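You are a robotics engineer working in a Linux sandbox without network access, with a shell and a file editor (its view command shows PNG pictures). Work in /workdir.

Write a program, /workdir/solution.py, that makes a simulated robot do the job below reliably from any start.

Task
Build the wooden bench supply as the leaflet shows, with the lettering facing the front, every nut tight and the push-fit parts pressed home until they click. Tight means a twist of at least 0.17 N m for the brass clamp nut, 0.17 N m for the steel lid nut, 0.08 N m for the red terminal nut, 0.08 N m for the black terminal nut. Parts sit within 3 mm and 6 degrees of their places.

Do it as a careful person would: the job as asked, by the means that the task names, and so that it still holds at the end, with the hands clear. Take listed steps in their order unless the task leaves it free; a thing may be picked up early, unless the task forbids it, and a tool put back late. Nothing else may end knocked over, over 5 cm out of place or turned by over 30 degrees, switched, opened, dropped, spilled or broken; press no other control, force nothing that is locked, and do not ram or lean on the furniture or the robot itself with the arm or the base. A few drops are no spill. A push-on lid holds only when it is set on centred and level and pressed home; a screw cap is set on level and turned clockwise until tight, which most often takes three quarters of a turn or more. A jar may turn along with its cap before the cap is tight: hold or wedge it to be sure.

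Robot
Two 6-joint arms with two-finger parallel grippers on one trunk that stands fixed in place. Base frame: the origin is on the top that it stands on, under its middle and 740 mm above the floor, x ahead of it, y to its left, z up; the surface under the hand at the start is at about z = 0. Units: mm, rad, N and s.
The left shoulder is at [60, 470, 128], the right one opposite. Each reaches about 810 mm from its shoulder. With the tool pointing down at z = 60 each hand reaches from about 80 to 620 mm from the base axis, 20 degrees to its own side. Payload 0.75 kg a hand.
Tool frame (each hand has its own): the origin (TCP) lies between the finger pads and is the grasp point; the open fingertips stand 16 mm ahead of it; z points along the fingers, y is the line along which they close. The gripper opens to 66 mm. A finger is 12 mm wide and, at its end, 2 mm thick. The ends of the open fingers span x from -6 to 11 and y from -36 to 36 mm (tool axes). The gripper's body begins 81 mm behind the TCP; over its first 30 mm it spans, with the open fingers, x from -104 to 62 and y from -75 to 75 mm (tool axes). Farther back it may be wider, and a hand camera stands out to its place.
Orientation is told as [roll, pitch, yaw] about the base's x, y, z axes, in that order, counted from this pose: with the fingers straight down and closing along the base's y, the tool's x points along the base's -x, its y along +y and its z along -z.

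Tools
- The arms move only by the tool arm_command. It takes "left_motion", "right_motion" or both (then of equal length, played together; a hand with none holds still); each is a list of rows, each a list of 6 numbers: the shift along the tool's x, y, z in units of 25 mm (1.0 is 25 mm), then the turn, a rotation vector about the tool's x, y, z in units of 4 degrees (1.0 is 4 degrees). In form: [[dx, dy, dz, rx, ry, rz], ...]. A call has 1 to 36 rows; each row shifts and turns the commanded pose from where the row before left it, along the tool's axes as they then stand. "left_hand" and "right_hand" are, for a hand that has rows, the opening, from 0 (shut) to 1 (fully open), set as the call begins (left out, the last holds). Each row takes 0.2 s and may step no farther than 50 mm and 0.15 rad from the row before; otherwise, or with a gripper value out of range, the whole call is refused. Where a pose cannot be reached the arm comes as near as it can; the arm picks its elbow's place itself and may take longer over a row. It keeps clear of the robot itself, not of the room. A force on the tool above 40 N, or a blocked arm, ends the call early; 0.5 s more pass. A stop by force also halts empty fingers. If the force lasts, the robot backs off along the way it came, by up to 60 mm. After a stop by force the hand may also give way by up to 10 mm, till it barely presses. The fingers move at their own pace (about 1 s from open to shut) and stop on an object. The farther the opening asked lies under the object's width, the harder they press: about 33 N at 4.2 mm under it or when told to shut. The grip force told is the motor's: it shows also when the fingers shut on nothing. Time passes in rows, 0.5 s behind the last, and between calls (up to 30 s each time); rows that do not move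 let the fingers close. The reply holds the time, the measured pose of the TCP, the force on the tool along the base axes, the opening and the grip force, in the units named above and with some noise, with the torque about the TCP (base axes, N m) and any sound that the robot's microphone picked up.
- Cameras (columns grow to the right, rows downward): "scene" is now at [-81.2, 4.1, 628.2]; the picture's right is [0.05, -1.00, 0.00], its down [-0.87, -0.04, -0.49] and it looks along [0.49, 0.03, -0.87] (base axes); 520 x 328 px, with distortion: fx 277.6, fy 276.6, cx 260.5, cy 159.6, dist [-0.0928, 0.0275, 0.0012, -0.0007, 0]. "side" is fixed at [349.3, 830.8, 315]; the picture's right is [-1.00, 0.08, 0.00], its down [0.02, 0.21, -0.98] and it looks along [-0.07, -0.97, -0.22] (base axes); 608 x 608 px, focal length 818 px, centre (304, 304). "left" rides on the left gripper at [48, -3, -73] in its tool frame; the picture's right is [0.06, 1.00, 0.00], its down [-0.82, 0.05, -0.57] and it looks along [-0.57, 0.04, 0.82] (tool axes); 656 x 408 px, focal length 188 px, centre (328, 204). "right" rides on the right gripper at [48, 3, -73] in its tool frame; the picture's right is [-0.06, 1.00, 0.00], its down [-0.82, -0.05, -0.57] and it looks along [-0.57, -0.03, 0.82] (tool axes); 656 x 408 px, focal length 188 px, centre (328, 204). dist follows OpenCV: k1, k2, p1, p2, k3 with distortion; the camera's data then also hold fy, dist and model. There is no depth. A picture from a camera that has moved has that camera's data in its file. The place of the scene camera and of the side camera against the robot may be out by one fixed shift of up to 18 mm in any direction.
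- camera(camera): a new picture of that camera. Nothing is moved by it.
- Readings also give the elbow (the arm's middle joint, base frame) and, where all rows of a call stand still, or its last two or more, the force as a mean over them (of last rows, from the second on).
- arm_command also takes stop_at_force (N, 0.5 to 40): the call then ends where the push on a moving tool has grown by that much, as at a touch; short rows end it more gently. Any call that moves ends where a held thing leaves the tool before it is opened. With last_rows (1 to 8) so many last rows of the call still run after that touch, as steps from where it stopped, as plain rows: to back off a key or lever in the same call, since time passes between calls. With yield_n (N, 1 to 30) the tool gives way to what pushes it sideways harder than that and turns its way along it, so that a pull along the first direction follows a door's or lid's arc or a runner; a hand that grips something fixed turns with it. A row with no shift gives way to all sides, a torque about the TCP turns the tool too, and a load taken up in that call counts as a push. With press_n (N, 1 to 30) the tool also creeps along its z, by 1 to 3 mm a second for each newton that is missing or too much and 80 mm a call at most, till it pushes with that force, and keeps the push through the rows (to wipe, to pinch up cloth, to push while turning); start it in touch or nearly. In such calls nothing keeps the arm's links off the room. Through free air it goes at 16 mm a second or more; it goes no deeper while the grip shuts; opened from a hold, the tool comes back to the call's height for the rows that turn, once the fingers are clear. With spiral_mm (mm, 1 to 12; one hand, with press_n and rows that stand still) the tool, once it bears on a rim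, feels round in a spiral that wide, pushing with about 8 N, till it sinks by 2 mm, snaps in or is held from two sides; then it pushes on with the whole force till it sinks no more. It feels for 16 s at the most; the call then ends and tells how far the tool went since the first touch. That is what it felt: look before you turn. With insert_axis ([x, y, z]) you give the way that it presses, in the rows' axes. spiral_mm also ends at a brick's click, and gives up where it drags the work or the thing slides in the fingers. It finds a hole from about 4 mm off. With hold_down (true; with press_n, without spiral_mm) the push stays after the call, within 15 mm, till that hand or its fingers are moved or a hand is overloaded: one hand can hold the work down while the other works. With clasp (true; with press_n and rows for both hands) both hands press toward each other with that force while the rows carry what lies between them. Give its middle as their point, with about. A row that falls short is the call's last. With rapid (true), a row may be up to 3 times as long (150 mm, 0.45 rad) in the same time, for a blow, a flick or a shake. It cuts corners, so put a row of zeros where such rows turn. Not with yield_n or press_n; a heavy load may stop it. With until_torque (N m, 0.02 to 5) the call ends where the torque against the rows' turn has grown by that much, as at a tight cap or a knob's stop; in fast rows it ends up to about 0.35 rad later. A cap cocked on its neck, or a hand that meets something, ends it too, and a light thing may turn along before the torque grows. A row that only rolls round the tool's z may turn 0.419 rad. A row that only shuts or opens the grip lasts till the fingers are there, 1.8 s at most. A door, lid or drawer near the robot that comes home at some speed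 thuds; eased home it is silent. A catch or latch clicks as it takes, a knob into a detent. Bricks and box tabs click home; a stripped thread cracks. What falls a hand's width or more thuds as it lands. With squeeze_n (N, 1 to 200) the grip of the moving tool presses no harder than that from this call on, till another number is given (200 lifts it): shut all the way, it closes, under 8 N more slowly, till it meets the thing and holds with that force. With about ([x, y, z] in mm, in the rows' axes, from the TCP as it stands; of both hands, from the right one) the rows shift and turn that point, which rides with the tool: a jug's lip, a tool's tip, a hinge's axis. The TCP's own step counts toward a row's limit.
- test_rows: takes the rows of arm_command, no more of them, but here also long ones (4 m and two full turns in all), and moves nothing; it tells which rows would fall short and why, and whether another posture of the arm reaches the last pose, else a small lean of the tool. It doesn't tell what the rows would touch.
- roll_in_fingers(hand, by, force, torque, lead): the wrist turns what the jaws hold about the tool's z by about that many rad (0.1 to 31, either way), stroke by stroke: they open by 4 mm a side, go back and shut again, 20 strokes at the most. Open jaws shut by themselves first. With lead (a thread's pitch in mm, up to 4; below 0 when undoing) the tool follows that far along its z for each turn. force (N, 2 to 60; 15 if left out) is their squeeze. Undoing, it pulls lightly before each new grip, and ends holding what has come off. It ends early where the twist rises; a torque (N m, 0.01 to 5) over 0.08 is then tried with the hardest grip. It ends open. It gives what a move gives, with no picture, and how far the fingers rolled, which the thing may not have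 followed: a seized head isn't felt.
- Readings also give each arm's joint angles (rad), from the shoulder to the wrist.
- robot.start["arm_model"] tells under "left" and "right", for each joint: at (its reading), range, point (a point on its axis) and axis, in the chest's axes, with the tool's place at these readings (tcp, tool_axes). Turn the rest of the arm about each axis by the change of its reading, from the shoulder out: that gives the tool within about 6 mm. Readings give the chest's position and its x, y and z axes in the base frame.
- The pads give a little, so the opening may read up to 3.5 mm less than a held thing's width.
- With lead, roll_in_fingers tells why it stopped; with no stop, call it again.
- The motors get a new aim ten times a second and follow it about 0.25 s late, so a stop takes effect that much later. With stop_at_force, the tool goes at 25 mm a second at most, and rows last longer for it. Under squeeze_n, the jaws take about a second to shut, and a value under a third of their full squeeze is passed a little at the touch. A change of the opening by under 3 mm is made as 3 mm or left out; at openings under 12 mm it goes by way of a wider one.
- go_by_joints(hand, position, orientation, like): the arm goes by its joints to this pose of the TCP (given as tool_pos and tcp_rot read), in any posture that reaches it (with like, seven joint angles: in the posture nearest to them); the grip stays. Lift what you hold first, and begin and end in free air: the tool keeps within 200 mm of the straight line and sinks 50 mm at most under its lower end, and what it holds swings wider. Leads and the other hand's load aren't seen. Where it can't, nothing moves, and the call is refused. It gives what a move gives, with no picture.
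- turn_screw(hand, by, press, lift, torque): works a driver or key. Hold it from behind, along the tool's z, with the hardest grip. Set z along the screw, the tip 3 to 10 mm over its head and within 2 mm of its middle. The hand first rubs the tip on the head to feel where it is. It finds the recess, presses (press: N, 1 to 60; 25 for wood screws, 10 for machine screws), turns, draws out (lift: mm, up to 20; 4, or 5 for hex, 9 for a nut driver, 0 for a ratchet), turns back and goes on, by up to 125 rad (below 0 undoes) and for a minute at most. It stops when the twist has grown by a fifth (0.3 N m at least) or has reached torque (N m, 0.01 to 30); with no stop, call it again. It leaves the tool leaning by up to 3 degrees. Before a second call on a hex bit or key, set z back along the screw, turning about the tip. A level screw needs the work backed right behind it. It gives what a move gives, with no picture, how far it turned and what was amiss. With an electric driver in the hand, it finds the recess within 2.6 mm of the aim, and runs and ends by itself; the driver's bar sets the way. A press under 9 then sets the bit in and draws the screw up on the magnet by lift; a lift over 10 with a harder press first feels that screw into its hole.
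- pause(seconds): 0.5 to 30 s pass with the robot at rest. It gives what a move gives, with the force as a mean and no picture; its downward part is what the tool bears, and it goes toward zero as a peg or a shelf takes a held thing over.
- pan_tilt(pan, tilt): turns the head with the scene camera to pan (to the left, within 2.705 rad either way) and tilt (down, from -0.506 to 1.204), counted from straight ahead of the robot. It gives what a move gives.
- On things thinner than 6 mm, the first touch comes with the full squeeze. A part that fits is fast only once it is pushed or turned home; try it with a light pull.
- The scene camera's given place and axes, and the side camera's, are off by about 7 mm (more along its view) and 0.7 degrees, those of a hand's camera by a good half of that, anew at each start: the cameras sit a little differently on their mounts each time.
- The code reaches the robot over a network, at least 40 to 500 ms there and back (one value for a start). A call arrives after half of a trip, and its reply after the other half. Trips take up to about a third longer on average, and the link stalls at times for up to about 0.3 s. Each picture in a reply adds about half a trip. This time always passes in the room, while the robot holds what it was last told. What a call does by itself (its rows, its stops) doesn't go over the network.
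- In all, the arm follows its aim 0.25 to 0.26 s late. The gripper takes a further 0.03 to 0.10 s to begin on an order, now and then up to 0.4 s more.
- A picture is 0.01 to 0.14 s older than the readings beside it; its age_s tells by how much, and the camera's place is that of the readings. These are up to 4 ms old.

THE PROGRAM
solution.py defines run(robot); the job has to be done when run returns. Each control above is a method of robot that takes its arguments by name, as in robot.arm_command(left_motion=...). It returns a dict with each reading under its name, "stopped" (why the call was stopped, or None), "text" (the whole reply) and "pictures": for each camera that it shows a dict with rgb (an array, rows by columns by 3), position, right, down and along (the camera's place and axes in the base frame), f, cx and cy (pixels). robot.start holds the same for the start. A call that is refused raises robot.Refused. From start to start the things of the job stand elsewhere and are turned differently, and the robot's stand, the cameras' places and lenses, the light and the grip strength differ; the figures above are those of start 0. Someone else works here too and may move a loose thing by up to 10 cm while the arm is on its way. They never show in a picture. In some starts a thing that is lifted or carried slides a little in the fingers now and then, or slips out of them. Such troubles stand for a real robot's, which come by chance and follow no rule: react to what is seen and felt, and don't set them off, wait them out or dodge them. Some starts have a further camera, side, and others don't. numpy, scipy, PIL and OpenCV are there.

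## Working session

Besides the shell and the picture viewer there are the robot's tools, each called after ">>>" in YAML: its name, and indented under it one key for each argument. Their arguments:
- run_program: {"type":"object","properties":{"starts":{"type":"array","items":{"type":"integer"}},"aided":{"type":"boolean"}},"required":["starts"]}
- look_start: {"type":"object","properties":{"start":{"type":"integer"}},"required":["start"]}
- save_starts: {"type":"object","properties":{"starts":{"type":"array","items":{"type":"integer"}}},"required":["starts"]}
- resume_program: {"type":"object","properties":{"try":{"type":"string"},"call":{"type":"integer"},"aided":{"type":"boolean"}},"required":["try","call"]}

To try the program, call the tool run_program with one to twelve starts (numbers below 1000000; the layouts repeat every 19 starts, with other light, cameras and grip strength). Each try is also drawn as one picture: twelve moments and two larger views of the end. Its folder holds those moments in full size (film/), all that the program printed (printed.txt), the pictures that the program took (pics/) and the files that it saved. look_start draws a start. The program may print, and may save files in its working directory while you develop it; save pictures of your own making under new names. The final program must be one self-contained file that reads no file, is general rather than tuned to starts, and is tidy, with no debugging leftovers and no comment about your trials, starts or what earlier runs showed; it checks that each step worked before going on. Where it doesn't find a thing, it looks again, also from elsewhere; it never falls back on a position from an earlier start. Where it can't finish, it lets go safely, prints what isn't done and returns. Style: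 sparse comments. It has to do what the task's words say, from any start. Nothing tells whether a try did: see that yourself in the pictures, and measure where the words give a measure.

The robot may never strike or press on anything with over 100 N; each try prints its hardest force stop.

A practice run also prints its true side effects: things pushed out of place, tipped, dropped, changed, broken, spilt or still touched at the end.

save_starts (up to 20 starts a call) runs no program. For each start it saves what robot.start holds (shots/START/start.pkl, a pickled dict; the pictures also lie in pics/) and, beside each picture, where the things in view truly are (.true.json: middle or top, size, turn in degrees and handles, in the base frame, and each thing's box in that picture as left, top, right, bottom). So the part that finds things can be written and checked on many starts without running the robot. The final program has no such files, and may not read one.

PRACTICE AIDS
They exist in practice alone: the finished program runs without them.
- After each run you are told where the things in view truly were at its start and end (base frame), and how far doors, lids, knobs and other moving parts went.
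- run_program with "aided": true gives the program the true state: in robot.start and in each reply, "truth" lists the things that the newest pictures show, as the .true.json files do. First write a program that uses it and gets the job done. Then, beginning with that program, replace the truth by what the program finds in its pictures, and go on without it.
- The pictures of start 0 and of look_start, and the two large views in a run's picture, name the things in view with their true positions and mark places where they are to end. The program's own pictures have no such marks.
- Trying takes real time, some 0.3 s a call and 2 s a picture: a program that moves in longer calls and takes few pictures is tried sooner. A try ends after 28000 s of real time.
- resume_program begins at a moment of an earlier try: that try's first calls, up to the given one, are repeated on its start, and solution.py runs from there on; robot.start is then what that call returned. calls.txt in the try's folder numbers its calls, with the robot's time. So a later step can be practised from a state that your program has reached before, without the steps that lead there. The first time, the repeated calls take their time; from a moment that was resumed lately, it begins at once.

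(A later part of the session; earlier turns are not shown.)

```bash
cd /workdir; cat src/k_plan.py src/i_kit.py
```

```text
# ---------------------------------------------------------------- choosing grips

LEANS = (0, 7, -7, 14, -14, 21, -21, 28, -28, 35, -35, 42, -42)
SPARE, ROLL = 13, 2.8


class Grip:
    """A way to hold a part: the tool's pose in the part's frame, the width held, and a cost."""

    def __init__(self, point, axis, approach, width, cost, pad):
        R = np.c_[np.cross(axis, approach), axis, approach]
        self.point, self.width, self.cost = point, width, cost
        self.pose = frame(point - R @ (pad, 0, 12), R)
        self.opening = min(width + SPARE, 66)


def grips(part, pinches, down=-Z, leans=LEANS, pad=2.0):
    """Grips that come from the direction down, in the part's frame, leaning about their closing axis."""
    found = []
    for rank, (point, axes, width) in enumerate(pinches):
        for axis in (sign * a for a in axes for sign in SIDES if abs(a @ down) < 0.35):
            straight = unit(down - (down @ axis) * axis)
            found += [Grip(np.array(point, float), axis, rot(axis * a * DEG) @ straight, width,
                           0.7 * rank + 0.1 * abs(a) + 3 * abs(axis @ down), pad) for a in leans]
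    return found


def turning_grips(part, P, Q):
    """Grips that can lift a part from pose P and lay it down in pose Q."""
    far = tilt_of(P[2, :3], Q[2, :3]) > 45
    found = grips(part, [*part.pinches, *part.low, *part.spare], -unit(P[2, :3] + Q[2, :3]), LEANS[:5] if far else LEANS)
    return [g for g in found if max(abs(T[2, :3] @ g.pose[:3, 1]) for T in (P, Q)) < 0.3]


@functools.lru_cache(None)
def seat_grips(part):
    return grips(part, part.pinches, leans=(0,), pad=0.0) if part.way == 'screw' else grips(part, part.pinches, leans=LEANS[:-2])


def press_grips(part):
    """Poses of the nearly shut fingertips just over the top of a part, toward its higher end unless it is a push fit."""
    (_, y, _), axes, width = part.pinches[0]
    slope = (inv(part.seated) @ part.pose)[2] / DEG
    y = {'lid': y, 'board': 11 * np.clip(slope[1] / 2, -1, 1)}.get(part.name, 0)
    end = 0.6 * part.shape.corners[:, 0].max()
    places = [0] if part.way == 'push' else [end * np.clip(slope[0], -1, 1), np.copysign(end, slope[0])]
    tops = [100 - part.shape.cast(np.array([x + 1e-3, y + 1e-3, 100.0]), -Z[None])[0][0] for x in places]
    axes = axes if part.way == 'push' else [X, Y][:1 + (width > 6)]
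    return grips(part, [((x, y, top + 8), axes, 5) for x, top in zip(places, tops)], leans=LEANS[:7], pad=3.8)


def reach_cost(hand, T, rise=25, roll=0.0, stretched=STRETCHED):
    """What it costs an arm to work at a pose and above it; infinite out of reach."""
    least = min(slack(hand, T, stretched), slack(hand, raised(T, rise), stretched))
    return np.inf if least < 0 else 10 * max(0.15 - least, 0) + 0.2 * abs(joints(hand, T)[5] - roll)


def stretch(nut, seat):
    """How far the nearer arm has to stretch from shoulder to wrist to hold a nut over its seat."""
    return min(norm(seat[:3, 3] + Z * (HAND + nut.entry + 35) - shoulder(hand)) for hand in SIDE)


def cheapest(options, more):
    """The option of least cost among (cost, ...), where more(option) adds a slow part to the cost."""
    best, least = None, np.inf
    for option in sorted(options, key=lambda o: o[0]):
        if option[0] >= least:
            break
        cost = option[0] + more(*option[1:])
        if cost < least:
            best, least = option[1:], cost
    return least, best


def few(options, more, count):
    """For each arm, the first few of some (cost, arm, ...) whose slow cost is finite, with that cost added."""
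    found = []
    for option in sorted(options, key=lambda o: o[0]):
        if option[0] < np.inf and sum(f[1] is option[1] for f in found) < count:
            found += [(option[0] + cost, *option[1:]) for cost in [more(*option[1:])] if cost < np.inf]
    return found


def backed(T, mm):
    return T @ shift(z=-mm)


class Planner:
    def __init__(self, world, arms):
        self.world, self.arms = world, arms

    def crowding(self, part, P, grip, opening):
        """The cost of coming down on a part at pose P with a grip; infinite if the hand would hit something."""
        obstacles, cost = self.world.placed(part), 0.0
        for rise in (0, 12, 30, 60):
            T = raised(P @ grip.pose, rise)
            rooms = self.world.hand_rooms(T, opening, obstacles)
            if min(rooms.min(), self.world.hand_rooms(T, opening, [(part.shape, P)]).min()) < 0:
                return np.inf
            cost = max(cost, 0.06 * (np.maximum(6 - rooms, 0) ** 2).sum())
        return cost

    def pick_cost(self, part, grip, P=None):
        return self.crowding(part, part.pose if P is None else P, grip, grip.opening)

    def seating(self, arm, part, grip):
        """The cost of seating a part held with a grip, and the best turn."""
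        roll = -ROLL * SIDE[arm.hand] * (part.way == 'screw')
        seats = {turn: raised(part.host.pose @ part.seat @ spin(Z, turn), part.drop) for turn in part.turns}
        far = part.way == 'screw' and stretch(part, seats[0]) > 590
        rise, limit = (part.entry + 9 - part.drop, OVERSTRETCHED) if far else (part.entry + 12, STRETCHED)
        options = [(reach_cost(arm.hand, S @ grip.pose, rise, roll, limit), turn) for turn, S in seats.items()]
        return cheapest(options, lambda turn: self.crowding(part, seats[turn], grip, grip.width + 9))

    def direct(self, part):
        """The best (arm, grip) that takes a part from where it stands straight to its seat."""
        if tilt_of(part.pose[:3, 2]) > 30:
            return np.inf, None
        options = [(grip.cost + reach_cost(arm.hand, part.pose @ grip.pose), arm, grip) for arm in self.arms for grip in seat_grips(part)]

        def more(arm, grip):
            cost = self.seating(arm, part, grip)[0]
            return cost + self.pick_cost(part, grip) if cost < np.inf else cost
        return cheapest(options, more)

    def finals(self, part, count=4):
        """Some good (cost, arm, grip) for seating a part."""
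        options = [(g.cost, arm, g) for arm in self.arms for g in seat_grips(part)]
        if part.turns is ANY_TURN:
            options = [o for o in options if abs(o[2].pose[1, 1]) > 0.999]
        return few(options, lambda arm, grip: self.seating(arm, part, grip)[0], count)

    def picks(self, part, P, among, count=4):
        """Some good (cost, arm, grip) for lifting a part from pose P."""
        options = [(g.cost + reach_cost(arm.hand, P @ g.pose), arm, g) for arm in self.arms for g in among]
        return few(options, lambda arm, grip: self.pick_cost(part, grip, P), count)

    def meeting(self, part, giver, given, taken):
        """The cost of passing a part from one grip to another, and the part's pose for it."""
        least = np.inf
        for (a, gap_a), (b, gap_b) in itertools.permutations(((given, given.opening), (taken, taken.opening))):
            body = [(s, a.pose) for s in (fingers(round(a.width)), gripper_body())]
            for back, gap in ((0, b.width), (0, gap_b), (12, gap_b), (35, gap_b)):
                points, berth = hand_points(round(gap))
                points = apply(backed(b.pose, back), points)
                least = min(least, *((s.distance(apply(inv(T), points)) - 2 * berth + 0.8).min() for s, T in body))
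        if least < 0.5:
            return np.inf, None
        taker, = [arm for arm in self.arms if arm is not giver]
        across, down = unit(given.pose[:3, 2] - taken.pose[:3, 2]), unit(given.pose[:3, 2] + taken.pose[:3, 2])
        level = np.c_[Y * SIDE[giver.hand], -Z, -X * SIDE[giver.hand]] @ np.c_[across, down, np.cross(across, down)].T
        poses = [shift(x, 0, 215) @ spin(Z, a) @ spin(Y, b) @ frame(R=level) for x in (170, 240) for a in (0, -25, 25) for b in (0, -25, 25)]
        costs = [reach_cost(giver.hand, H @ given.pose) + reach_cost(taker.hand, H @ taken.pose) for H in poses]
        return min(costs) + 0.3 * max(5 - least, 0) ** 2, poses[np.argmin(costs)]

    def handover(self, part, picks=None):
        """The best (giver, its grip, the taker's grip, meeting pose), among some (cost, giver, grip)."""
        finals = self.finals(part, 8)
        picks = picks or self.picks(part, part.pose, grips(part, part.low, -part.pose[2, :3]), 14)
        options = [(a + b, giver, given, taken) for a, giver, given in picks for b, taker, taken in finals if taker is not giver]
        cost, best = cheapest(options, lambda *option: self.meeting(part, *option)[0])
        return cost, best and (*best, self.meeting(part, *best)[1])

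    def parting(self, disc, board):
        """The best (arm, its grip on the board, the other's grip on the disc, meeting pose) for pulling the two apart."""
        x, y, _ = (inv(board.pose) @ disc.pose)[:3, 3]
        out = board.pose[:3, 1] * y if abs(y) - 21 > abs(x) - 52 else board.pose[:3, 0] * x
        disc.pose = disc.pose @ spin(Z, heading(out @ disc.pose[:3, :3]))
        options = []
        for cost, arm, grip in self.picks(board, board.pose, grips(board, board.pinches), 12):
            given = copy.copy(grip)
            given.pose = inv(disc.pose) @ board.pose @ grip.pose
            cost += 3 * (1 - abs(given.pose[0, 1]))
            options += [(cost, arm, given, taken, grip) for taken in grips(disc, [((16.5, 0, 1.1), [Z], 2.2)], -X, (0,), 3.8)]
        best = cheapest(options, lambda *option: self.meeting(disc, *option[:3])[0])[1]
        return best and (best[0], best[3], best[2], self.meeting(disc, *best[:3])[1])

    def spots(self, part):
        """Places on the table with room around a part."""
        grid = np.mgrid[90:430:20, -420:421:20, 10:11].reshape(3, -1).T.astype(float)
        room = np.min([shape.distance(apply(inv(T), grid), 150.0) for shape, T in self.world.placed(part)], 0) - part.shape.radius
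        room = np.minimum(room, 45) - 0.2 * np.maximum(norm(grid[:, None] - [shoulder(h) for h in SIDE], axis=2).min(1) - 480, 0)
        found = []
        for k in np.argsort(-room + 0.03 * np.abs(grid[:, 1])):
            if room[k] > 14 and len(found) < 24 and all(norm(grid[k] - p) > 45 for _, p in found):
                found.append((0.08 * (45 - room[k]), grid[k]))
        return [(cost, shift(*p[:2])) for cost, p in found]

    def staging(self, part, rest, then=None):
        """The best (arm, grip, pose) for laying a part down in a rest, where one of some (cost, arm, grip) can take it next."""
        picks, options = self.picks(part, part.pose, turning_grips(part, part.pose, rest)), []
        for (cost, spot), yaw in itertools.product(self.spots(part) if picks else (), range(0, 360, 30)):
            Q = spot @ spin(Z, yaw) @ rest
            steps = [min(((c + reach_cost(arm.hand, Q @ g.pose), arm, g) for c, arm, g in among), key=lambda o: o[0])
                     for among in (picks, then) if among]
            options.append((cost + sum(step[0] for step in steps), *steps[0][1:], Q, steps[-1][2]))
        cost, best = cheapest(options, lambda arm, grip, Q, after: sum(self.pick_cost(part, g, Q) for g in (grip, after)))
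        return cost, best and best[:3]

    def aside(self, part):
        return self.staging(part, part.grounded(part.nearest_rest(part.pose)))

    def resting(self, arm):
        """The best pose for laying down the part that an arm holds, as it is held."""
        part = arm.held
        rests = [*part.rests, part.grounded(part.pose)]
        places = [(cost + 10 * (rest is rests[-1]), spot @ spin(Z, yaw) @ rest)
                  for cost, spot in self.spots(part) for yaw in range(0, 360, 45) for rest in rests]
        options = [(cost + reach_cost(arm.hand, Q @ inv(part.local)), Q) for cost, Q in [*places, (2, part.last_seen)]]
        return cheapest(options, lambda Q: self.pick_cost(part, arm.hold, Q))[1]

    def closer(self, part):
        """The best (arm, grip, pose) that leaves a part easier to take for its seat."""
        rests = [part.grounded(part.nearest_rest(part.pose)), *part.rests]
        rests = [R for R in rests if tilt_of(R[2, :3], part.pose[2, :3]) < 105]
        for rest in sorted(rests, key=lambda R: tilt_of(R[:3, 2]) // 60 + tilt_of(R[2, :3], part.pose[2, :3]) / 200):
            if tilt_of(rest[:3, 2]) < 30:
                then = self.finals(part)
            elif part.low:
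                takers = {taker for _, taker, _ in self.finals(part, 1)}
                then = [(g.cost, arm, g) for arm in self.arms if takers - {arm} for g in grips(part, part.low, -rest[2, :3], (0, 21, -21))]
            else:
                better = min((R for R in part.rests if tilt_of(R[2, :3], rest[2, :3]) < 105), key=lambda R: tilt_of(R[:3, 2]))
                then = [(g.cost, arm, g) for arm in self.arms for g in turning_grips(part, rest, better)]
            cost, best = self.staging(part, rest, sorted(then, key=lambda o: o[0])[:8])
            if best:
                return cost, best
        return np.inf, None

    def lookout(self, watcher, arm):
        """A pose from which one hand sees the face of the panel that the other lowers."""
        part = arm.held
        own, options = heading(shoulder(watcher.hand) - part.middle), []
        for turn, far, pitch in itertools.product(range(-75, 76, 15), (170, 200, 240), (-10, -25)):
            out = rot(Z * (own + turn) * DEG) @ X
            T = tool(part.middle + far * out + 30 * Z, own + turn + 180, pitch)
            options.append((reach_cost(watcher.hand, T) + far / 50 + 2 / (0.1 + abs(out @ part.pose[:3, 1])), T))
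        obstacles = [*self.world.placed(), *((shape, raised(T, -z)) for shape, T in arm.bulk for z in (0, 35, 70))]
        return cheapest(options, lambda T: 0 if self.world.hand_rooms(T, 66, obstacles).min() > MARGIN else np.inf)[1]

    def strain(self, C):
        """How far the seats still to be reached lie beyond the arms' easy reach, with the case at pose C."""
        seats = [(part, C @ (np.eye(4) if part.host is self.world.case else part.host.seat) @ part.seat)
                 for part in self.world.parts if part.way == 'screw' and not part.done]
        return sum(max(stretch(*seat) - 578, 0) for seat in seats)

    def case_move(self):
        """(arm, grip, pose) for sliding the case within reach, or None if that gains nothing."""
        case = self.world.case
        if self.strain(case.pose) < 8 or self.world.part('lid').done:
            return None
        loose = [(t.shape, t.pose) for t in self.world.things if t.local is not None and t.parent is None and t is not case]
        rim = case.shape.skin(6.0)
        rim = np.r_[rim, rim[rim[:, 2] < 5] * (1, 1, 0) + Z * 8][(np.abs(np.r_[rim, rim[rim[:, 2] < 5]][:, :2]) > (74, 84)).any(1)]
        steps = [np.array([x, y, 0, 0, 0, a * DEG]) for x in range(-42, 15, 7) for y in range(-42, 43, 7) for a in (0, -8, 8, -16, 16)]
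        before = gap6(self.world.case_start, case.pose)
        steps = [d for d in steps if not d.any() or norm((before + d)[:2]) < 40 and abs(before[5] + d[5]) < 20 * DEG]
        options = [(self.strain(nudge(case.pose, d)) + 0.05 * norm(d[:3]) + 8 * abs(d[5]), d) for d in steps]

        def room(T):
            return min(shape.distance(apply(inv(P) @ T, rim)).min() for shape, P in loose)

        needed = min(room(case.pose) - 0.5, 7)
        cost, best = cheapest(options, lambda d: 0 if all(room(nudge(case.pose, d * k)) > needed for k in (1, 0.66, 0.33)) else np.inf)
        if cost > self.strain(case.pose) - 3:
            return None
        goal = nudge(case.pose, best[0])
        picks = [(c + reach_cost(arm.hand, goal @ g.pose), arm, g) for c, arm, g in self.picks(case, case.pose, grips(case, case.pinches))]
        cost, best = cheapest(picks, lambda arm, grip: self.pick_cost(case, grip, goal))
        return best and (*best, goal)
# ---------------------------------------------------------------- the parts and their places

ROUND = [rot(Z * a * DEG) @ Y for a in range(0, 180, 15)]
ANY_TURN = range(0, 360, 15)
EITHER_WAY = UPRIGHT, ON_SIDE


class Thing:
    """A shape with a pose that rides on a parent: another thing, an arm, or none for the table.

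    rests: the ways in which it may lie, the usual one first; racked: where the rack may hold it.
    A pinch is (point, closing axes, width).
    """

    def __init__(self, name, solids, pinches=(), rests=(UPRIGHT,), racked=None, rolls=False):
        self.name, self.shape = name, Shape(solids, matt=name == 'transformer')
        self.pinches, self.rests, self.racked, self.rolls = pinches, [self.grounded(T) for T in rests], racked, rolls
        self.parent, self.local, self.last_seen = None, None, None
        self.way, self.turns, self.done, self.thin = 'set', (0,), False, False

    @property
    def pose(self):
        return self.local if self.parent is None else self.parent.pose @ self.local

    @pose.setter
    def pose(self, T):
        self.local = T if self.parent is None else inv(self.parent.pose) @ T

    @property
    def middle(self):
        return apply(self.pose, self.shape.middle)

    @property
    def top(self):
        return apply(self.pose, self.shape.corners)[:, 2].max()

    def grounded(self, T):
        """The pose of like tilt in which the thing lies on the table, over the origin."""
        return shift(*-apply(T, self.shape.middle)[:2], -apply(T, self.shape.corners)[:, 2].min()) @ T

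    def nearest_rest(self, T):
        """The pose on the table that is most like T."""
        ups = [rest[2, :3] for rest in self.rests] + [T[2, :3] * (1, 1, 0)] * int(self.rolls and abs(T[2, 2]) < 0.7)
        R = lean(T[:3, :3] @ min(ups, key=lambda up: tilt_of(up, T[2, :3])), Z) @ T[:3, :3]
        return shift(*apply(T, self.shape.middle)[:2]) @ self.grounded(frame(R=R))

    def looks_round(self, T):
        return self.turns is ANY_TURN and abs(T[2, 2]) > 0.9

    def attach(self, parent, local=None):
        self.local = (self.pose if parent is None else inv(parent.pose) @ self.pose) if local is None else local
        self.parent = parent

    def lose(self):
        self.last_seen = self.pose
        self.parent, self.local = None, None


class Part(Thing):
    """A part with its seat on a host.

    way: how it is fixed; entry: how far above the seat it first meets the host; lead: how much deeper it is surely in;
    turns: the turns that fit; drop: how far above the seat it slides on by itself or meets its thread;
    low: pinches that leave its top free for the other hand; spare: pinches that only serve to carry it.
    """

    def __init__(self, name, solids, host, seat, way, entry, lead, pinches, turns=(0,), low=(), spare=(),
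                 torque=0.0, drop=0.0, **more):
        super().__init__(name, solids, pinches, **more)
        self.host, self.seat, self.way, self.entry, self.lead = host, shift(*seat), way, entry, lead
        self.turns, self.turn, self.low, self.spare, self.torque, self.drop = turns, 0, low, spare, torque, drop
        self.thin, self.inside = pinches[0][2] < 4, max(entry - 0.8 * lead, drop + 1.5)
        self.fast, self.resisted = False, 0

    @property
    def seated(self):
        return self.host.pose @ self.seat @ spin(Z, self.turn)

    @property
    def height(self):
        return (inv(self.seated) @ self.pose)[2, 3]

    @property
    def lift(self):
        """How far its most raised corner is above its place."""
        return (apply(inv(self.seated) @ self.pose, self.shape.corners) - self.shape.corners)[:, 2].max()

    def misfit(self, T):
        """How far a pose is beside the seat, above it, and turned from it in degrees."""
        D = inv(self.seated) @ T
        turned = 0 if self.turns is ANY_TURN else min(abs(wrap(heading(D[:3, 0]) + self.turn - a)) for a in self.turns)
        return norm(D[:2, 3]), D[2, 3], max(tilt_of(D[:3, 2]), turned)

    @property
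    def engaged(self):
        """Whether the part is in the mouth of its seat or deeper."""
        aside, high, turned = self.misfit(self.pose)
        return aside < 4 and -5 < high < self.inside + self.lead / 2 and turned < 12

    @property
    def entered(self):
        """Whether it is so deep that it stays when let go."""
        return self.fast or self.engaged and self.height < self.inside and self.lift < self.inside + max(0.4 * self.lead, 0.8)


def round_part(name, solids, host, seat, way, entry, lead, *heights, rests=(UPRIGHT, ON_SIDE, UPSIDE_DOWN), **more):
    width = 2 * max(norm(s.low[:, :2], axis=1).mean() for s in solids) - 0.2
    pinches = [((0, 0, height), ROUND, width) for height in heights]
    return Part(name, solids, host, seat, way, entry, lead, pinches, ANY_TURN, rests=rests, rolls=True, **more)


def panel(name, colour, case, y, slot, **more):
    return Part(name, [box(-69.5, 69.5, -1.5, 1.5, 0, 60, colour)], case, (0, y, 12), 'set', 60, 5,
                [((x, 0, 30), [Y], 3) for x in (0, -20, 20)], low=[((x, 0, 48), [Y], 3) for x in (-45, 45)],
                drop=16, rests=(), racked=shift(0, slot, 6), **more)


def kit():
    """The case and its parts, in the leaflet's order."""
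    case = Thing('case', case_solids(), [((70.5 * k, y, 62), [X], 9) for y in (0, -30, 25) for k in SIDES])
    board = Part('board', board_solids(), case, (0, -36, 22.6), 'set', 6, 3, [((0, -11, 8), [X], 9.6), ((0, -11, 10), [Y], 15.4)])
    lid = Part('lid', lid_solids(), case, (0, 0, 78), 'set', 20, 5, [((x, 34.5, 22.5), [Y], 11.5) for x in (0, -10, 10)])
    parts = [
        round_part('transformer', transformer_solids(), case, (0, 42, 13), 'set', 44, 5, 20, rests=EITHER_WAY),
        round_part('disc', disc_solids(), case, (0, 42, 43), 'set', 14, 4, 3, 5.2, drop=3.5, racked=shift(-28, -209, 16)),
        round_part('brass nut', nut_solids(11.65, 4.3, 16, BRASS), case, (0, 42, 47), 'screw', 10, 2, 10.5, torque=0.17, drop=6.5),
        board,
        Part('heat sink', sink_solids(), board, (24, 0, 0), 'push', 5, 3, [((0, 2, 23), [X], 32)],
             low=[((0, 1, 6), [X], 32)], spare=[((0, 3, 15), [Z], 30)], rests=[spin(X, 103), spin(X, -90)]),
        Part('capacitor', capacitor_solids(), board, (-22, 0, 0), 'push', 5, 3, [((0, 0, 23), ROUND, 22)],
             low=[((0, 0, 6), ROUND, 22)], rests=[ON_SIDE], rolls=True),
        panel('back panel', BLACK, case, 79, 45, turns=(0, 180)),
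        panel('front panel', CREAM, case, -79, 0),
        lid,
        *(round_part('lid nut', nut_solids(10.68, 4, 15, STEEL), lid, (54 * k, 62, 0), 'screw', 14.3, 4, 10,
                     torque=0.17, drop=3) for k in SIDES),
        Part('outlet', outlet_solids(), lid, (8, -12, 0), 'push', 12, 4,
             [((0, 0, 6), [Y], 16), ((0, 0, 6), [X], 23.6)], (0, 180), spare=[((0, 3, -2), [Z], 20)],
             rests=[spin(X, 79), UPRIGHT, UPSIDE_DOWN]),
        Part('voltmeter', voltmeter_solids(), lid, (-35.65, -12, 0), 'push', 14, 4, [((0, 0, 6), [Y], 29.8), ((0, 0, 6), [X], 48.6)],
             rests=[UPRIGHT, spin(X, 82), spin(X, -82), UPSIDE_DOWN]),
        Part('switch', switch_solids(), lid, (43.85, -12, 0), 'push', 12, 4, [((0, 0, 6), [Y], 22), ((0, 0, 6), [X], 16)],
             spare=[((3, 0, -1), [Z], 22)], rests=[spin(Y, -82), UPRIGHT, spin(Y, 82)]),
        *(round_part(name, nut_solids(8.1, 0.1, 13, colour), lid, (x, -58, 9.3), 'screw', 5.2, 1, 9, rests=EITHER_WAY,
                     torque=0.08, drop=5) for name, colour, x in (('red nut', RED, -48), ('black nut', BLACK, -8))),
        round_part('knob', knob_solids(), lid, (44, -58, 2), 'push', 11.5, 2.5, 11)]
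    return case, parts
```

```bash
cd /workdir; cat src/j_world.py src/j_zfind.py src/f_find.py
```

```text
# ---------------------------------------------------------------- clearance and paths

MARGIN = 14.0


@functools.lru_cache(None)
def hand_points(gap):
    """Points on the gripper, and the berth that each one needs."""
    points = np.r_[fingers(gap).skin(3.0), gripper_body().skin(9.0)]
    return points, 0.4 + 0.04 * (16.5 - points[:, 2])


class World:
    """What is known of the things on the table."""

    def __init__(self):
        self.case, self.parts = kit()
        self.rack, self.stand = Thing('rack', rack_solids()), Thing('stand', stand_solids())
        self.stand.pose = np.eye(4)
        self.things = [self.case, *self.parts, self.rack, self.stand]
        self.members, self.case_start = ((), self.case.shape), None

    def part(self, name):
        return next(part for part in self.parts if part.name == name)

    def work(self):
        """The case with all that is fixed to it, as one shape."""
        members = tuple(p for p in self.parts if p.done)
        if members != self.members[0]:
            solids = [s.moved(inv(self.case.pose) @ t.pose) for t in (self.case, *members) for s in t.shape.solids]
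            self.members = members, Shape(solids)
        return self.members[1]

    def add_fixture(self, name, solids):
        self.things.append(Thing(name, solids))
        self.things[-1].pose = np.eye(4)

    def placed(self, *without):
        """(shape, pose) of every thing whose place is known and that no hand holds."""
        return [(t.shape, t.pose) for t in self.things
                if t.local is not None and t not in without and not isinstance(t.parent, Arm)]

    def near(self, point, reach, *without):
        return [(s, T) for s, T in self.placed(*without) if norm(apply(T, s.middle) - point) < s.radius + reach]

    def loose(self, near, reach):
        """The other parts that lie about within reach of a thing, the nearest first."""
        gaps = [(p.shape.distance(apply(inv(p.pose) @ near.pose, near.shape.skin(5.0)), reach).min(), p)
                for p in self.parts if p is not near and p.local is not None and p.parent is None]
        return [p for gap, p in sorted(gaps, key=lambda g: g[0]) if gap < reach]

    def alike(self, part):
        """The other parts of about its size whose places are known."""
        return [p for p in self.parts if p is not part and p.local is not None and abs(p.shape.radius - part.shape.radius) < 4]

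    @staticmethod
    def rise(thing, T, shape, P):
        """How far a thing must rise from pose T to lie on top of a shape at pose P."""
        points = apply(T, thing.shape.skin(5.0))
        sky = points.mean(0) + 3000 * Z
        depth = shape.cast(apply(inv(P), sky), (points - sky) @ P[:3, :3])[0]
        return 3000 * (1 - np.percentile(np.minimum(depth, 1), 4))

    def support(self, thing, T):
        others = self.near(apply(T, thing.shape.middle), thing.shape.radius, thing)
        return max((self.rise(thing, T, shape, P) for shape, P in others), default=0.0)

    def covers(self, part):
        """The loose parts that lie on a part."""
        return [p for p in self.loose(part, 8.0)
                if p.middle[2] > part.middle[2] + 2 and self.rise(part, part.pose, p.shape, p.pose) > 0]

    def wedged(self, part):
        """Whether this is the disc, with the board's edge caught on its hub."""
        board = self.part('board')
        if part.name != 'disc' or board.local is None:
            return False
        x, y, z = (inv(board.pose) @ part.pose)[:3, 3]
        return abs(x) < 60 and abs(y) < 29 and -5.2 < z < 0

    @staticmethod
    def rooms(points, berth, obstacles):
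        """The spare room between some points and the table and each obstacle."""
        middle = (points.min(0) + points.max(0)) / 2
        reach = norm(points - middle, axis=1).max() + 28
        return np.array([(points[:, 2] - berth).min()] + [
            (shape.distance(apply(inv(T), points), 28.0) - berth).min()
            for shape, T in obstacles if norm(apply(T, shape.middle) - middle) < reach + shape.radius])

    def hand_rooms(self, T, gap, obstacles, held=None):
        points, berth = hand_points(round(gap))
        if held:
            skin = apply(held.local, held.shape.skin(5.0))
            points, berth = np.r_[points, skin], np.r_[berth, np.full(len(skin), 2.0)]
        return self.rooms(apply(T, points), berth, obstacles)

    def room(self, arm, T, obstacles):
        return self.hand_rooms(T, arm.gap, obstacles, arm.held).min()

    def route(self, arm, goal, more=()):
        """Poses that lead an arm to the goal clear of everything; near the ends it may be as close as they are."""
        obstacles, start = [*self.placed(), *more], arm.pose
        ends = [(T[:3, 3], self.room(arm, T, obstacles)) for T in (start, goal)]
        best, most = [], -np.inf
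        for rise in (None, 0, 35, 70, 110, 160):
            level = max(start[2, 3], goal[2, 3]) + (rise or 0)
            via = [] if rise is None else [within_reach(arm.hand, raised(T, level - T[2, 3]))
                                           for T in (start, goal) if level > T[2, 3] + 1]
            if all(slack(arm.hand, T) > -0.1 for T in via):
                spare = np.inf
                for T in (forward(arm.hand, q) for q in arm.joint_path(via + [goal], 14.0)):
                    needed = min(MARGIN, *(r - 1.5 + 0.5 * norm(T[:2, 3] - p[:2]) for p, r in ends))
                    spare = min(spare, self.room(arm, T, obstacles) - needed)
                    if spare < min(most, 0):
                        break
                if spare > most:
                    best, most = via, spare
                if spare >= 0:
                    break
        return best + [goal]
# ---------------------------------------------------------------- finding things

FOUND = 0.3


def best(options):
    return max(options, key=lambda option: option[0])


def prefer(likely, other, share):
    """The likelier of two (score, pose), unless it scores less than a share of the other."""
    return likely if likely[0] > share * other[0] else other


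class Finder:
    """Finds things in calibrated views, given what the world already knows."""

    def __init__(self, world, views, area=AREA):
        self.world, self.views, self.area = world, views, area
        self.mosaics, self.masked = {}, views

    def mask(self, *without):
        """Leaves the known things out of the search, but for those on which others may lie."""
        self.mosaics, self.masked = {}, [copy.copy(view) for view in self.views]
        for view in self.masked:
            view.hide([(fingers(view.gap), view.tool), *self.world.placed(*without)])

    def mosaic(self, level):
        if level not in self.mosaics:
            self.mosaics[level] = Mosaic(self.masked, level, self.area)
        return self.mosaics[level]

    def judge(self, thing, guess, mm=6.0, tilt=3.0, high=2.0):
        """Fits a thing near a guessed pose; returns a score and the pose."""
        middle = apply(guess, thing.shape.middle)
        views = nearest_views(self.views, middle, 0.7 * thing.shape.radius, 4)
        if not views:
            return 0.0, guess
        others = self.world.near(middle, thing.shape.radius + 60, thing)
        prior = belief((mm, mm, high), (tilt, tilt, 0.1 if thing.looks_round(guess) else 10))
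        span = int(np.clip(1.1 * mm * views[0].f / norm(views[0].pose[:3, 3] - middle), 6, 10))
        fit = Fit(thing.shape, views, guess, prior, others, (span, span // 2, 2), spacing=max(1.5, thing.shape.radius / 30))
        inside, around = colour_match(views, thing.shape, fit.pose, others)
        score, top = (fit.score + inside) / 2 * around, apply(fit.pose, thing.shape.middle) + 8 * Z
        if thing.name in ('lid nut', 'knob') and thing.looks_round(fit.pose) and top[2] < 50:
            bored = thing.name == 'lid nut' or fit.pose[2, 2] < 0
            score *= 1 if shows_bore(views, top) == bored else 0.4
        return score, fit.pose

    def settle(self, thing, T, turns=(0,), steps=(0 * Z,)):
        """The best fit among poses like T that are turned and shifted, lying on the table or on what is there."""
        middle = apply(T, thing.shape.middle)
        guesses = [shift(*middle + step) @ spin(Z, turn) @ shift(*-middle) @ T for turn in turns for step in steps]
        return best(self.judge(thing, raised(guess, z)) for guess in guesses for z in {0.0, self.world.support(thing, guess)})

    def polish(self, thing, score, T):
        """Looks for a better fit close to a rough one."""
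        rack = self.world.rack
        if thing.thin and rack.local is not None and norm(gap6(rack.pose @ thing.racked, T)[:3]) < 25:
            slots = [shift(*S[:2, 3], thing.racked[2, 3]) @ spin(Z, heading(S[:3, 0])) for S in (rack.pose @ thing.racked, T)]
            return best(self.judge(thing, S @ shift(x), 4.0, 1.0, 0.3) for S in slots for x in (0, 5, -5))
        if not thing.rests or tilt_of(thing.nearest_rest(T)[2, :3], T[2, :3]) > 40:
            return best([(score, T), *(self.judge(thing, shift(*d) @ T) for d in 3 * np.array([X, -X, Y, -Y]))])
        if not thing.looks_round(T):
            turns = (12, -12, 90, -90) if thing.shape.radius < 35 else (4, -4)
            score, T = best([(score, T), self.settle(thing, thing.nearest_rest(T), turns)])
            score, T = prefer((score, T), self.settle(thing, thing.nearest_rest(T), (180,)), 0.95)
        score, T = best([(score, T), self.settle(thing, thing.nearest_rest(T), (0,), 3 * np.array([X, -X, Y, -Y]))])
        return prefer(self.judge(thing, thing.nearest_rest(T), 3.0, 0.2), (score, T), 0.9)

    def candidates(self, thing, rests, floor=0):
        """Some (score, pose) at which a thing may lie."""
        found = []
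        if thing.racked is not None and self.world.rack.local is not None:
            score, T = self.judge(thing, self.world.rack.pose @ thing.racked)
            found.append((1.3 * score, T))
        for rest in rests:
            yaws = (0,) if thing.looks_round(rest) else range(0, 360, 6 if thing.shape.radius > 45 else 15)
            level = floor + min(round(apply(rest, thing.shape.middle)[2] / 6) * 6, 12)
            spots = self.mosaic(level).search(thing.shape, rest, yaws, 9 if len(yaws) == 1 else 4)
            fits = [self.settle(thing, T, (0, 180)[:len(yaws)]) for score, T in spots if score > 0.3 * spots[0][0]]
            found += [(score * (1 if rest is rests[0] else 0.85), T) for score, T in fits]
        return found

    def assign(self, options):
        """Gives each thing the best of its (score, thing, pose) that no likelier one claims."""
        taken = []
        for score, thing, T in sorted(options, key=lambda o: -o[0]):
            middle = apply(T, thing.shape.middle)
            if score > 0.6 * FOUND and thing not in taken and all(norm((middle - t.middle)[:2]) > 16 for t in taken):
                score, T = self.polish(thing, score, T)
                if score > FOUND:
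                    thing.attach(None, T)
                    taken.append(thing)

    def find_all(self):
        """Finds whatever is still missing in the way it usually lies, the large things first."""
        world = self.world
        for things in ([world.rack], *([p for p in world.parts if p.shape.radius > r] for r in (100, 50, 28, 0))):
            things = [t for t in things if t.local is None]
            if things:
                self.mask(world.rack)
                self.assign([(score, t, T) for t in things for score, T in self.candidates(t, t.rests[:1])])

    def find(self, part):
        """Finds a part that may lie in any way, on the table or on the work."""
        self.mask(self.world.rack)
        found = self.candidates(part, part.rests)
        if part.last_seen is not None:
            found += [self.judge(part, part.last_seen)]
            found += [self.judge(part, raised(part.seated, z)) for z in np.arange(0, part.entry + 1, 4)]
        if max((score for score, _ in found), default=0) < 1.5 * FOUND:
            self.mosaics, self.masked = {}, self.views
            found += self.candidates(part, part.rests, 76 if self.world.part('lid').done else 18)
        alike = [p.middle for p in self.world.alike(part)]
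        self.assign([(score, part, T) for score, T in found if all(norm(apply(T, part.shape.middle) - m) > 10 for m in alike)])
# ---------------------------------------------------------------- searching from above

AREA = (-30, 700, -560, 560)


def square(point, reach):
    return point[0] - reach, point[0] + reach, point[1] - reach, point[1] + reach


class Mosaic:
    """Views blended into one picture of a level plane; rows run along x, columns along y."""

    def __init__(self, views, level, area=AREA, step=2.0):
        self.corner, self.step = np.array([area[0], area[2]], float), step
        x, y = np.mgrid[area[0]:area[1]:step, area[2]:area[3]:step]
        points = np.dstack([x, y, np.full_like(x, level)]).astype(np.float32)
        total, weights = np.zeros_like(points), np.full(x.shape, 1e-12, np.float32)
        for view in views:
            q = (points - view.pose[:3, 3].astype(np.float32)) @ view.pose[:3, :3].astype(np.float32)
            uv = view.pixels(q)
            height = view.pose[2, 3] - level
            weight = (height ** 2 / (q ** 2).sum(-1)) ** 8 * (200 / height) ** 4 * view.sees(uv)
            total += view.sample(uv) * weight[..., None]
            weights += weight
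        self.rgb, self.seen = total / weights[..., None], weights > 1e-7
        self.maps = {}

    def like(self, colour):
        if colour not in self.maps:
            self.maps[colour] = np.where(self.seen, likeness(self.rgb, colour), 0.3).astype(np.float32)
        return self.maps[colour]

    def shows(self, colour):
        """Where a material may be, which is never where the mat is."""
        return (1 - 0.9 * self.like(MAT)) * (0.7 * self.like(colour) + 0.3 * (1 - self.like(PINE)))

    def search(self, shape, rest, yaws, count=3):
        """The best (score, pose) for a shape that lies in the pose rest, shifted and turned."""
        n = int(shape.radius / self.step) + 5
        grid = np.mgrid[-n:n + 1, -n:n + 1].reshape(2, -1).T * self.step
        best, turn = np.full(self.seen.shape, -np.inf, np.float32), np.zeros(self.seen.shape)
        shown = {colour: self.shows(colour) for colour in np.unique(shape.colour)}
        for yaw in yaws:
            T = inv(spin(Z, yaw) @ rest)
            face = shape.cast(apply(T, (0, 0, 3000)), np.c_[grid, np.full(len(grid), -3000)] @ T[:3, :3].T)[1]
            face = face.reshape(2 * n + 1, -1)
            inside = face >= 0
            rim = cv2.dilate(inside.astype(np.uint8), np.ones((7, 7))) > cv2.dilate(inside.astype(np.uint8), np.ones((3, 3)))
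            score, total = 0.0, 0.0
            for colour in np.unique(shape.colour[face[inside]]):
                mask = inside & (shape.colour[face] == colour)
                share = mask.sum() / inside.sum()
                kernel = mask / mask.sum() * share ** 0.5 - rim / rim.sum() * share ** 0.5 * 0.7
                score = score + cv2.filter2D(shown[colour], -1, kernel.astype(np.float32))
                total += share ** 0.5
            turn[score / total > best] = yaw
            best = np.maximum(best, score / total)
        found = []
        for _ in range(count):
            i, j = np.unravel_index(best.argmax(), best.shape)
            found.append((float(best[i, j]), shift(*(self.corner + self.step * np.array([i, j]))) @ spin(Z, turn[i, j]) @ rest))
            cv2.circle(best, (int(j), int(i)), int(max(0.6 * shape.radius, 16) / self.step), -np.inf, -1)
        return found


def white_balance(views):
    """Channel gains that give the mat its usual colour."""
    mosaic = Mosaic(views, 0, step=6.0)
    rgb = mosaic.rgb[mosaic.seen]
    green = (rgb[:, 1] > 1.05 * rgb[:, 0]) & (rgb[:, 1] > 0.97 * rgb[:, 2]) & (rgb.min(1) > 50)
    return np.float32(MAT_COLOUR / np.median(rgb[green], 0) if green.sum() > 50 else (1, 1, 1))


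def nearest_views(views, point, radius, count):
    """The closest views that show all around a point."""
    around = point + radius * np.array([0 * X, X, -X, Y, -Y])
    cost = [norm(v.pose[:3, 3] - point) * (3 - 2 * v.sees(v.project(around)).mean()) if v.sees(v.project(point)) else np.inf
            for v in views]
    return [views[k] for k in np.argsort(cost)[:count] if cost[k] < np.inf]


def colour_match(views, shape, T, others):
    """How much better a shape explains the colours within its outline than their background does, and those around it."""
    inside, around = [np.zeros((0, 2))], []
    for view in views:
        uv = view.project(apply(T, shape.corners))
        low, high = np.clip([uv.min(0), uv.max(0)], 0, view.size)
        step = max(np.sqrt(np.prod(high - low) / 400), 0.5)
        grid = np.stack(np.meshgrid(*(np.arange(a - 3 - 4 * step, b + 3 + 4 * step, step) for a, b in zip(low, high))), -1)
        uv = grid.reshape(-1, 2)
        depth, colour, _, _ = cast_all(view, [(shape, T)], uv)
        beyond, behind, _, _ = cast_all(view, others, uv)
        away = step * cv2.distanceTransform(np.uint8(colour < 0).reshape(grid.shape[:2]), cv2.DIST_L2, 3).ravel()
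        seen, visible = view.sample(uv), view.sees(uv)
        background = likeness(seen, np.maximum(behind, MAT))
        inside.append(np.c_[likeness(seen, colour) - 0.5 * background, colour][visible & (depth < beyond)])
        own = np.max([likeness(seen, c) for c in np.unique(shape.colour)], 0)
        around += list(np.maximum(background, 1 - own)[visible & (away > 1.5) & (away < 3 + 4 * step)])
    gain, colour = np.vstack(inside).T
    if len(gain) < 20 or not around:
        return 0.0, 0.0
    return np.average(gain, weights=np.bincount(colour.astype(int))[colour.astype(int)] ** -0.4), np.mean(around)


def shows_bore(views, point):
    """Whether a level face is much darker at a point than around it."""
    rings = point + np.array([np.c_[circle(0, 0, r, 8), np.zeros(8)] for r in (0.8, 1.6, 6.5)])
    lights = [view.sample(view.project(rings)).mean(2) for view in views]
    return np.median([light[:2].min() / (np.median(light[2]) + 1) for light in lights]) < 0.6


def stripe_turn(view, T):
    """How far a capacitor is turned from pose T, by the cross scored in its top and the stripe on its rim."""
    a = np.arange(360) * DEG
    uv = view.project(apply(T, [np.c_[-r * np.cos(a), -r * np.sin(a), [30] * 360] for r in (2.5, 3.5, 4.5, 5.5, 6.5, 9.1, 9.7)]))
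    light = np.log(view.sample(uv).mean(2) + 10)
    top, rim = light[:5].mean(0).reshape(4, 90).mean(0), light[5:].mean(0)
    cross = (np.roll(top, 14) + np.roll(top, -14)) / 2 - top
    if tilt_of(view.pose[:3, 3] - apply(T, 30 * Z), T[:3, 2]) > 55 or not view.sees(uv[:5]).all() or cross.max() < 0.04:
        return 0.0

    def stripe(turn):
        beside = max(rim[turn + k * np.arange(32, 45)].mean() for k in SIDES)
        return rim[turn + np.arange(-16, 17)].mean() - beside + 0.2 * (abs(turn) <= 45)
    return max(cross.argmax() + 45 + 90 * np.arange(-2, 2), key=stripe)


def leaflet_solids(mosaic):
    """A wedge that holds the leaning leaflet, from the white sheet at the far side of the mat."""
    white = np.uint8(mosaic.like(WHITE) > np.maximum(mosaic.like(MAT), 0.4))
    white[:int((440 - mosaic.corner[0]) / mosaic.step)] = 0
    white = cv2.morphologyEx(cv2.morphologyEx(white, cv2.MORPH_CLOSE, np.ones((5, 5))), cv2.MORPH_OPEN, np.ones((9, 9)))
    _, label, stats, _ = cv2.connectedComponentsWithStats(white)
    wide = np.flatnonzero(stats[1:, cv2.CC_STAT_WIDTH] * mosaic.step > 200) + 1
    points = np.argwhere(np.isin(label, wide)) * mosaic.step + mosaic.corner
    points = points[np.abs(points[:, 1]) < 480]
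    x = points[:, 0].min(initial=720)
    y0, y1 = np.percentile(points[points[:, 0] < x + 30, 1], (0, 100)) if len(points) else (-200, 200)
    return [prism(rectangle(x, x + 200, y0, y1), 0, 300, WHITE, rectangle(x + 150, x + 200, y0, y1))]


def wall_distance(views):
    """How far to the right the mat ends at the wall."""
    mosaic = Mosaic(views, 0, (240, 520, -800, -540), 4.0)
    ends = np.flatnonzero(np.percentile(mosaic.like(MAT), 80, axis=0) < 0.4)
    return 800 - mosaic.step * ends.max(initial=0)
```

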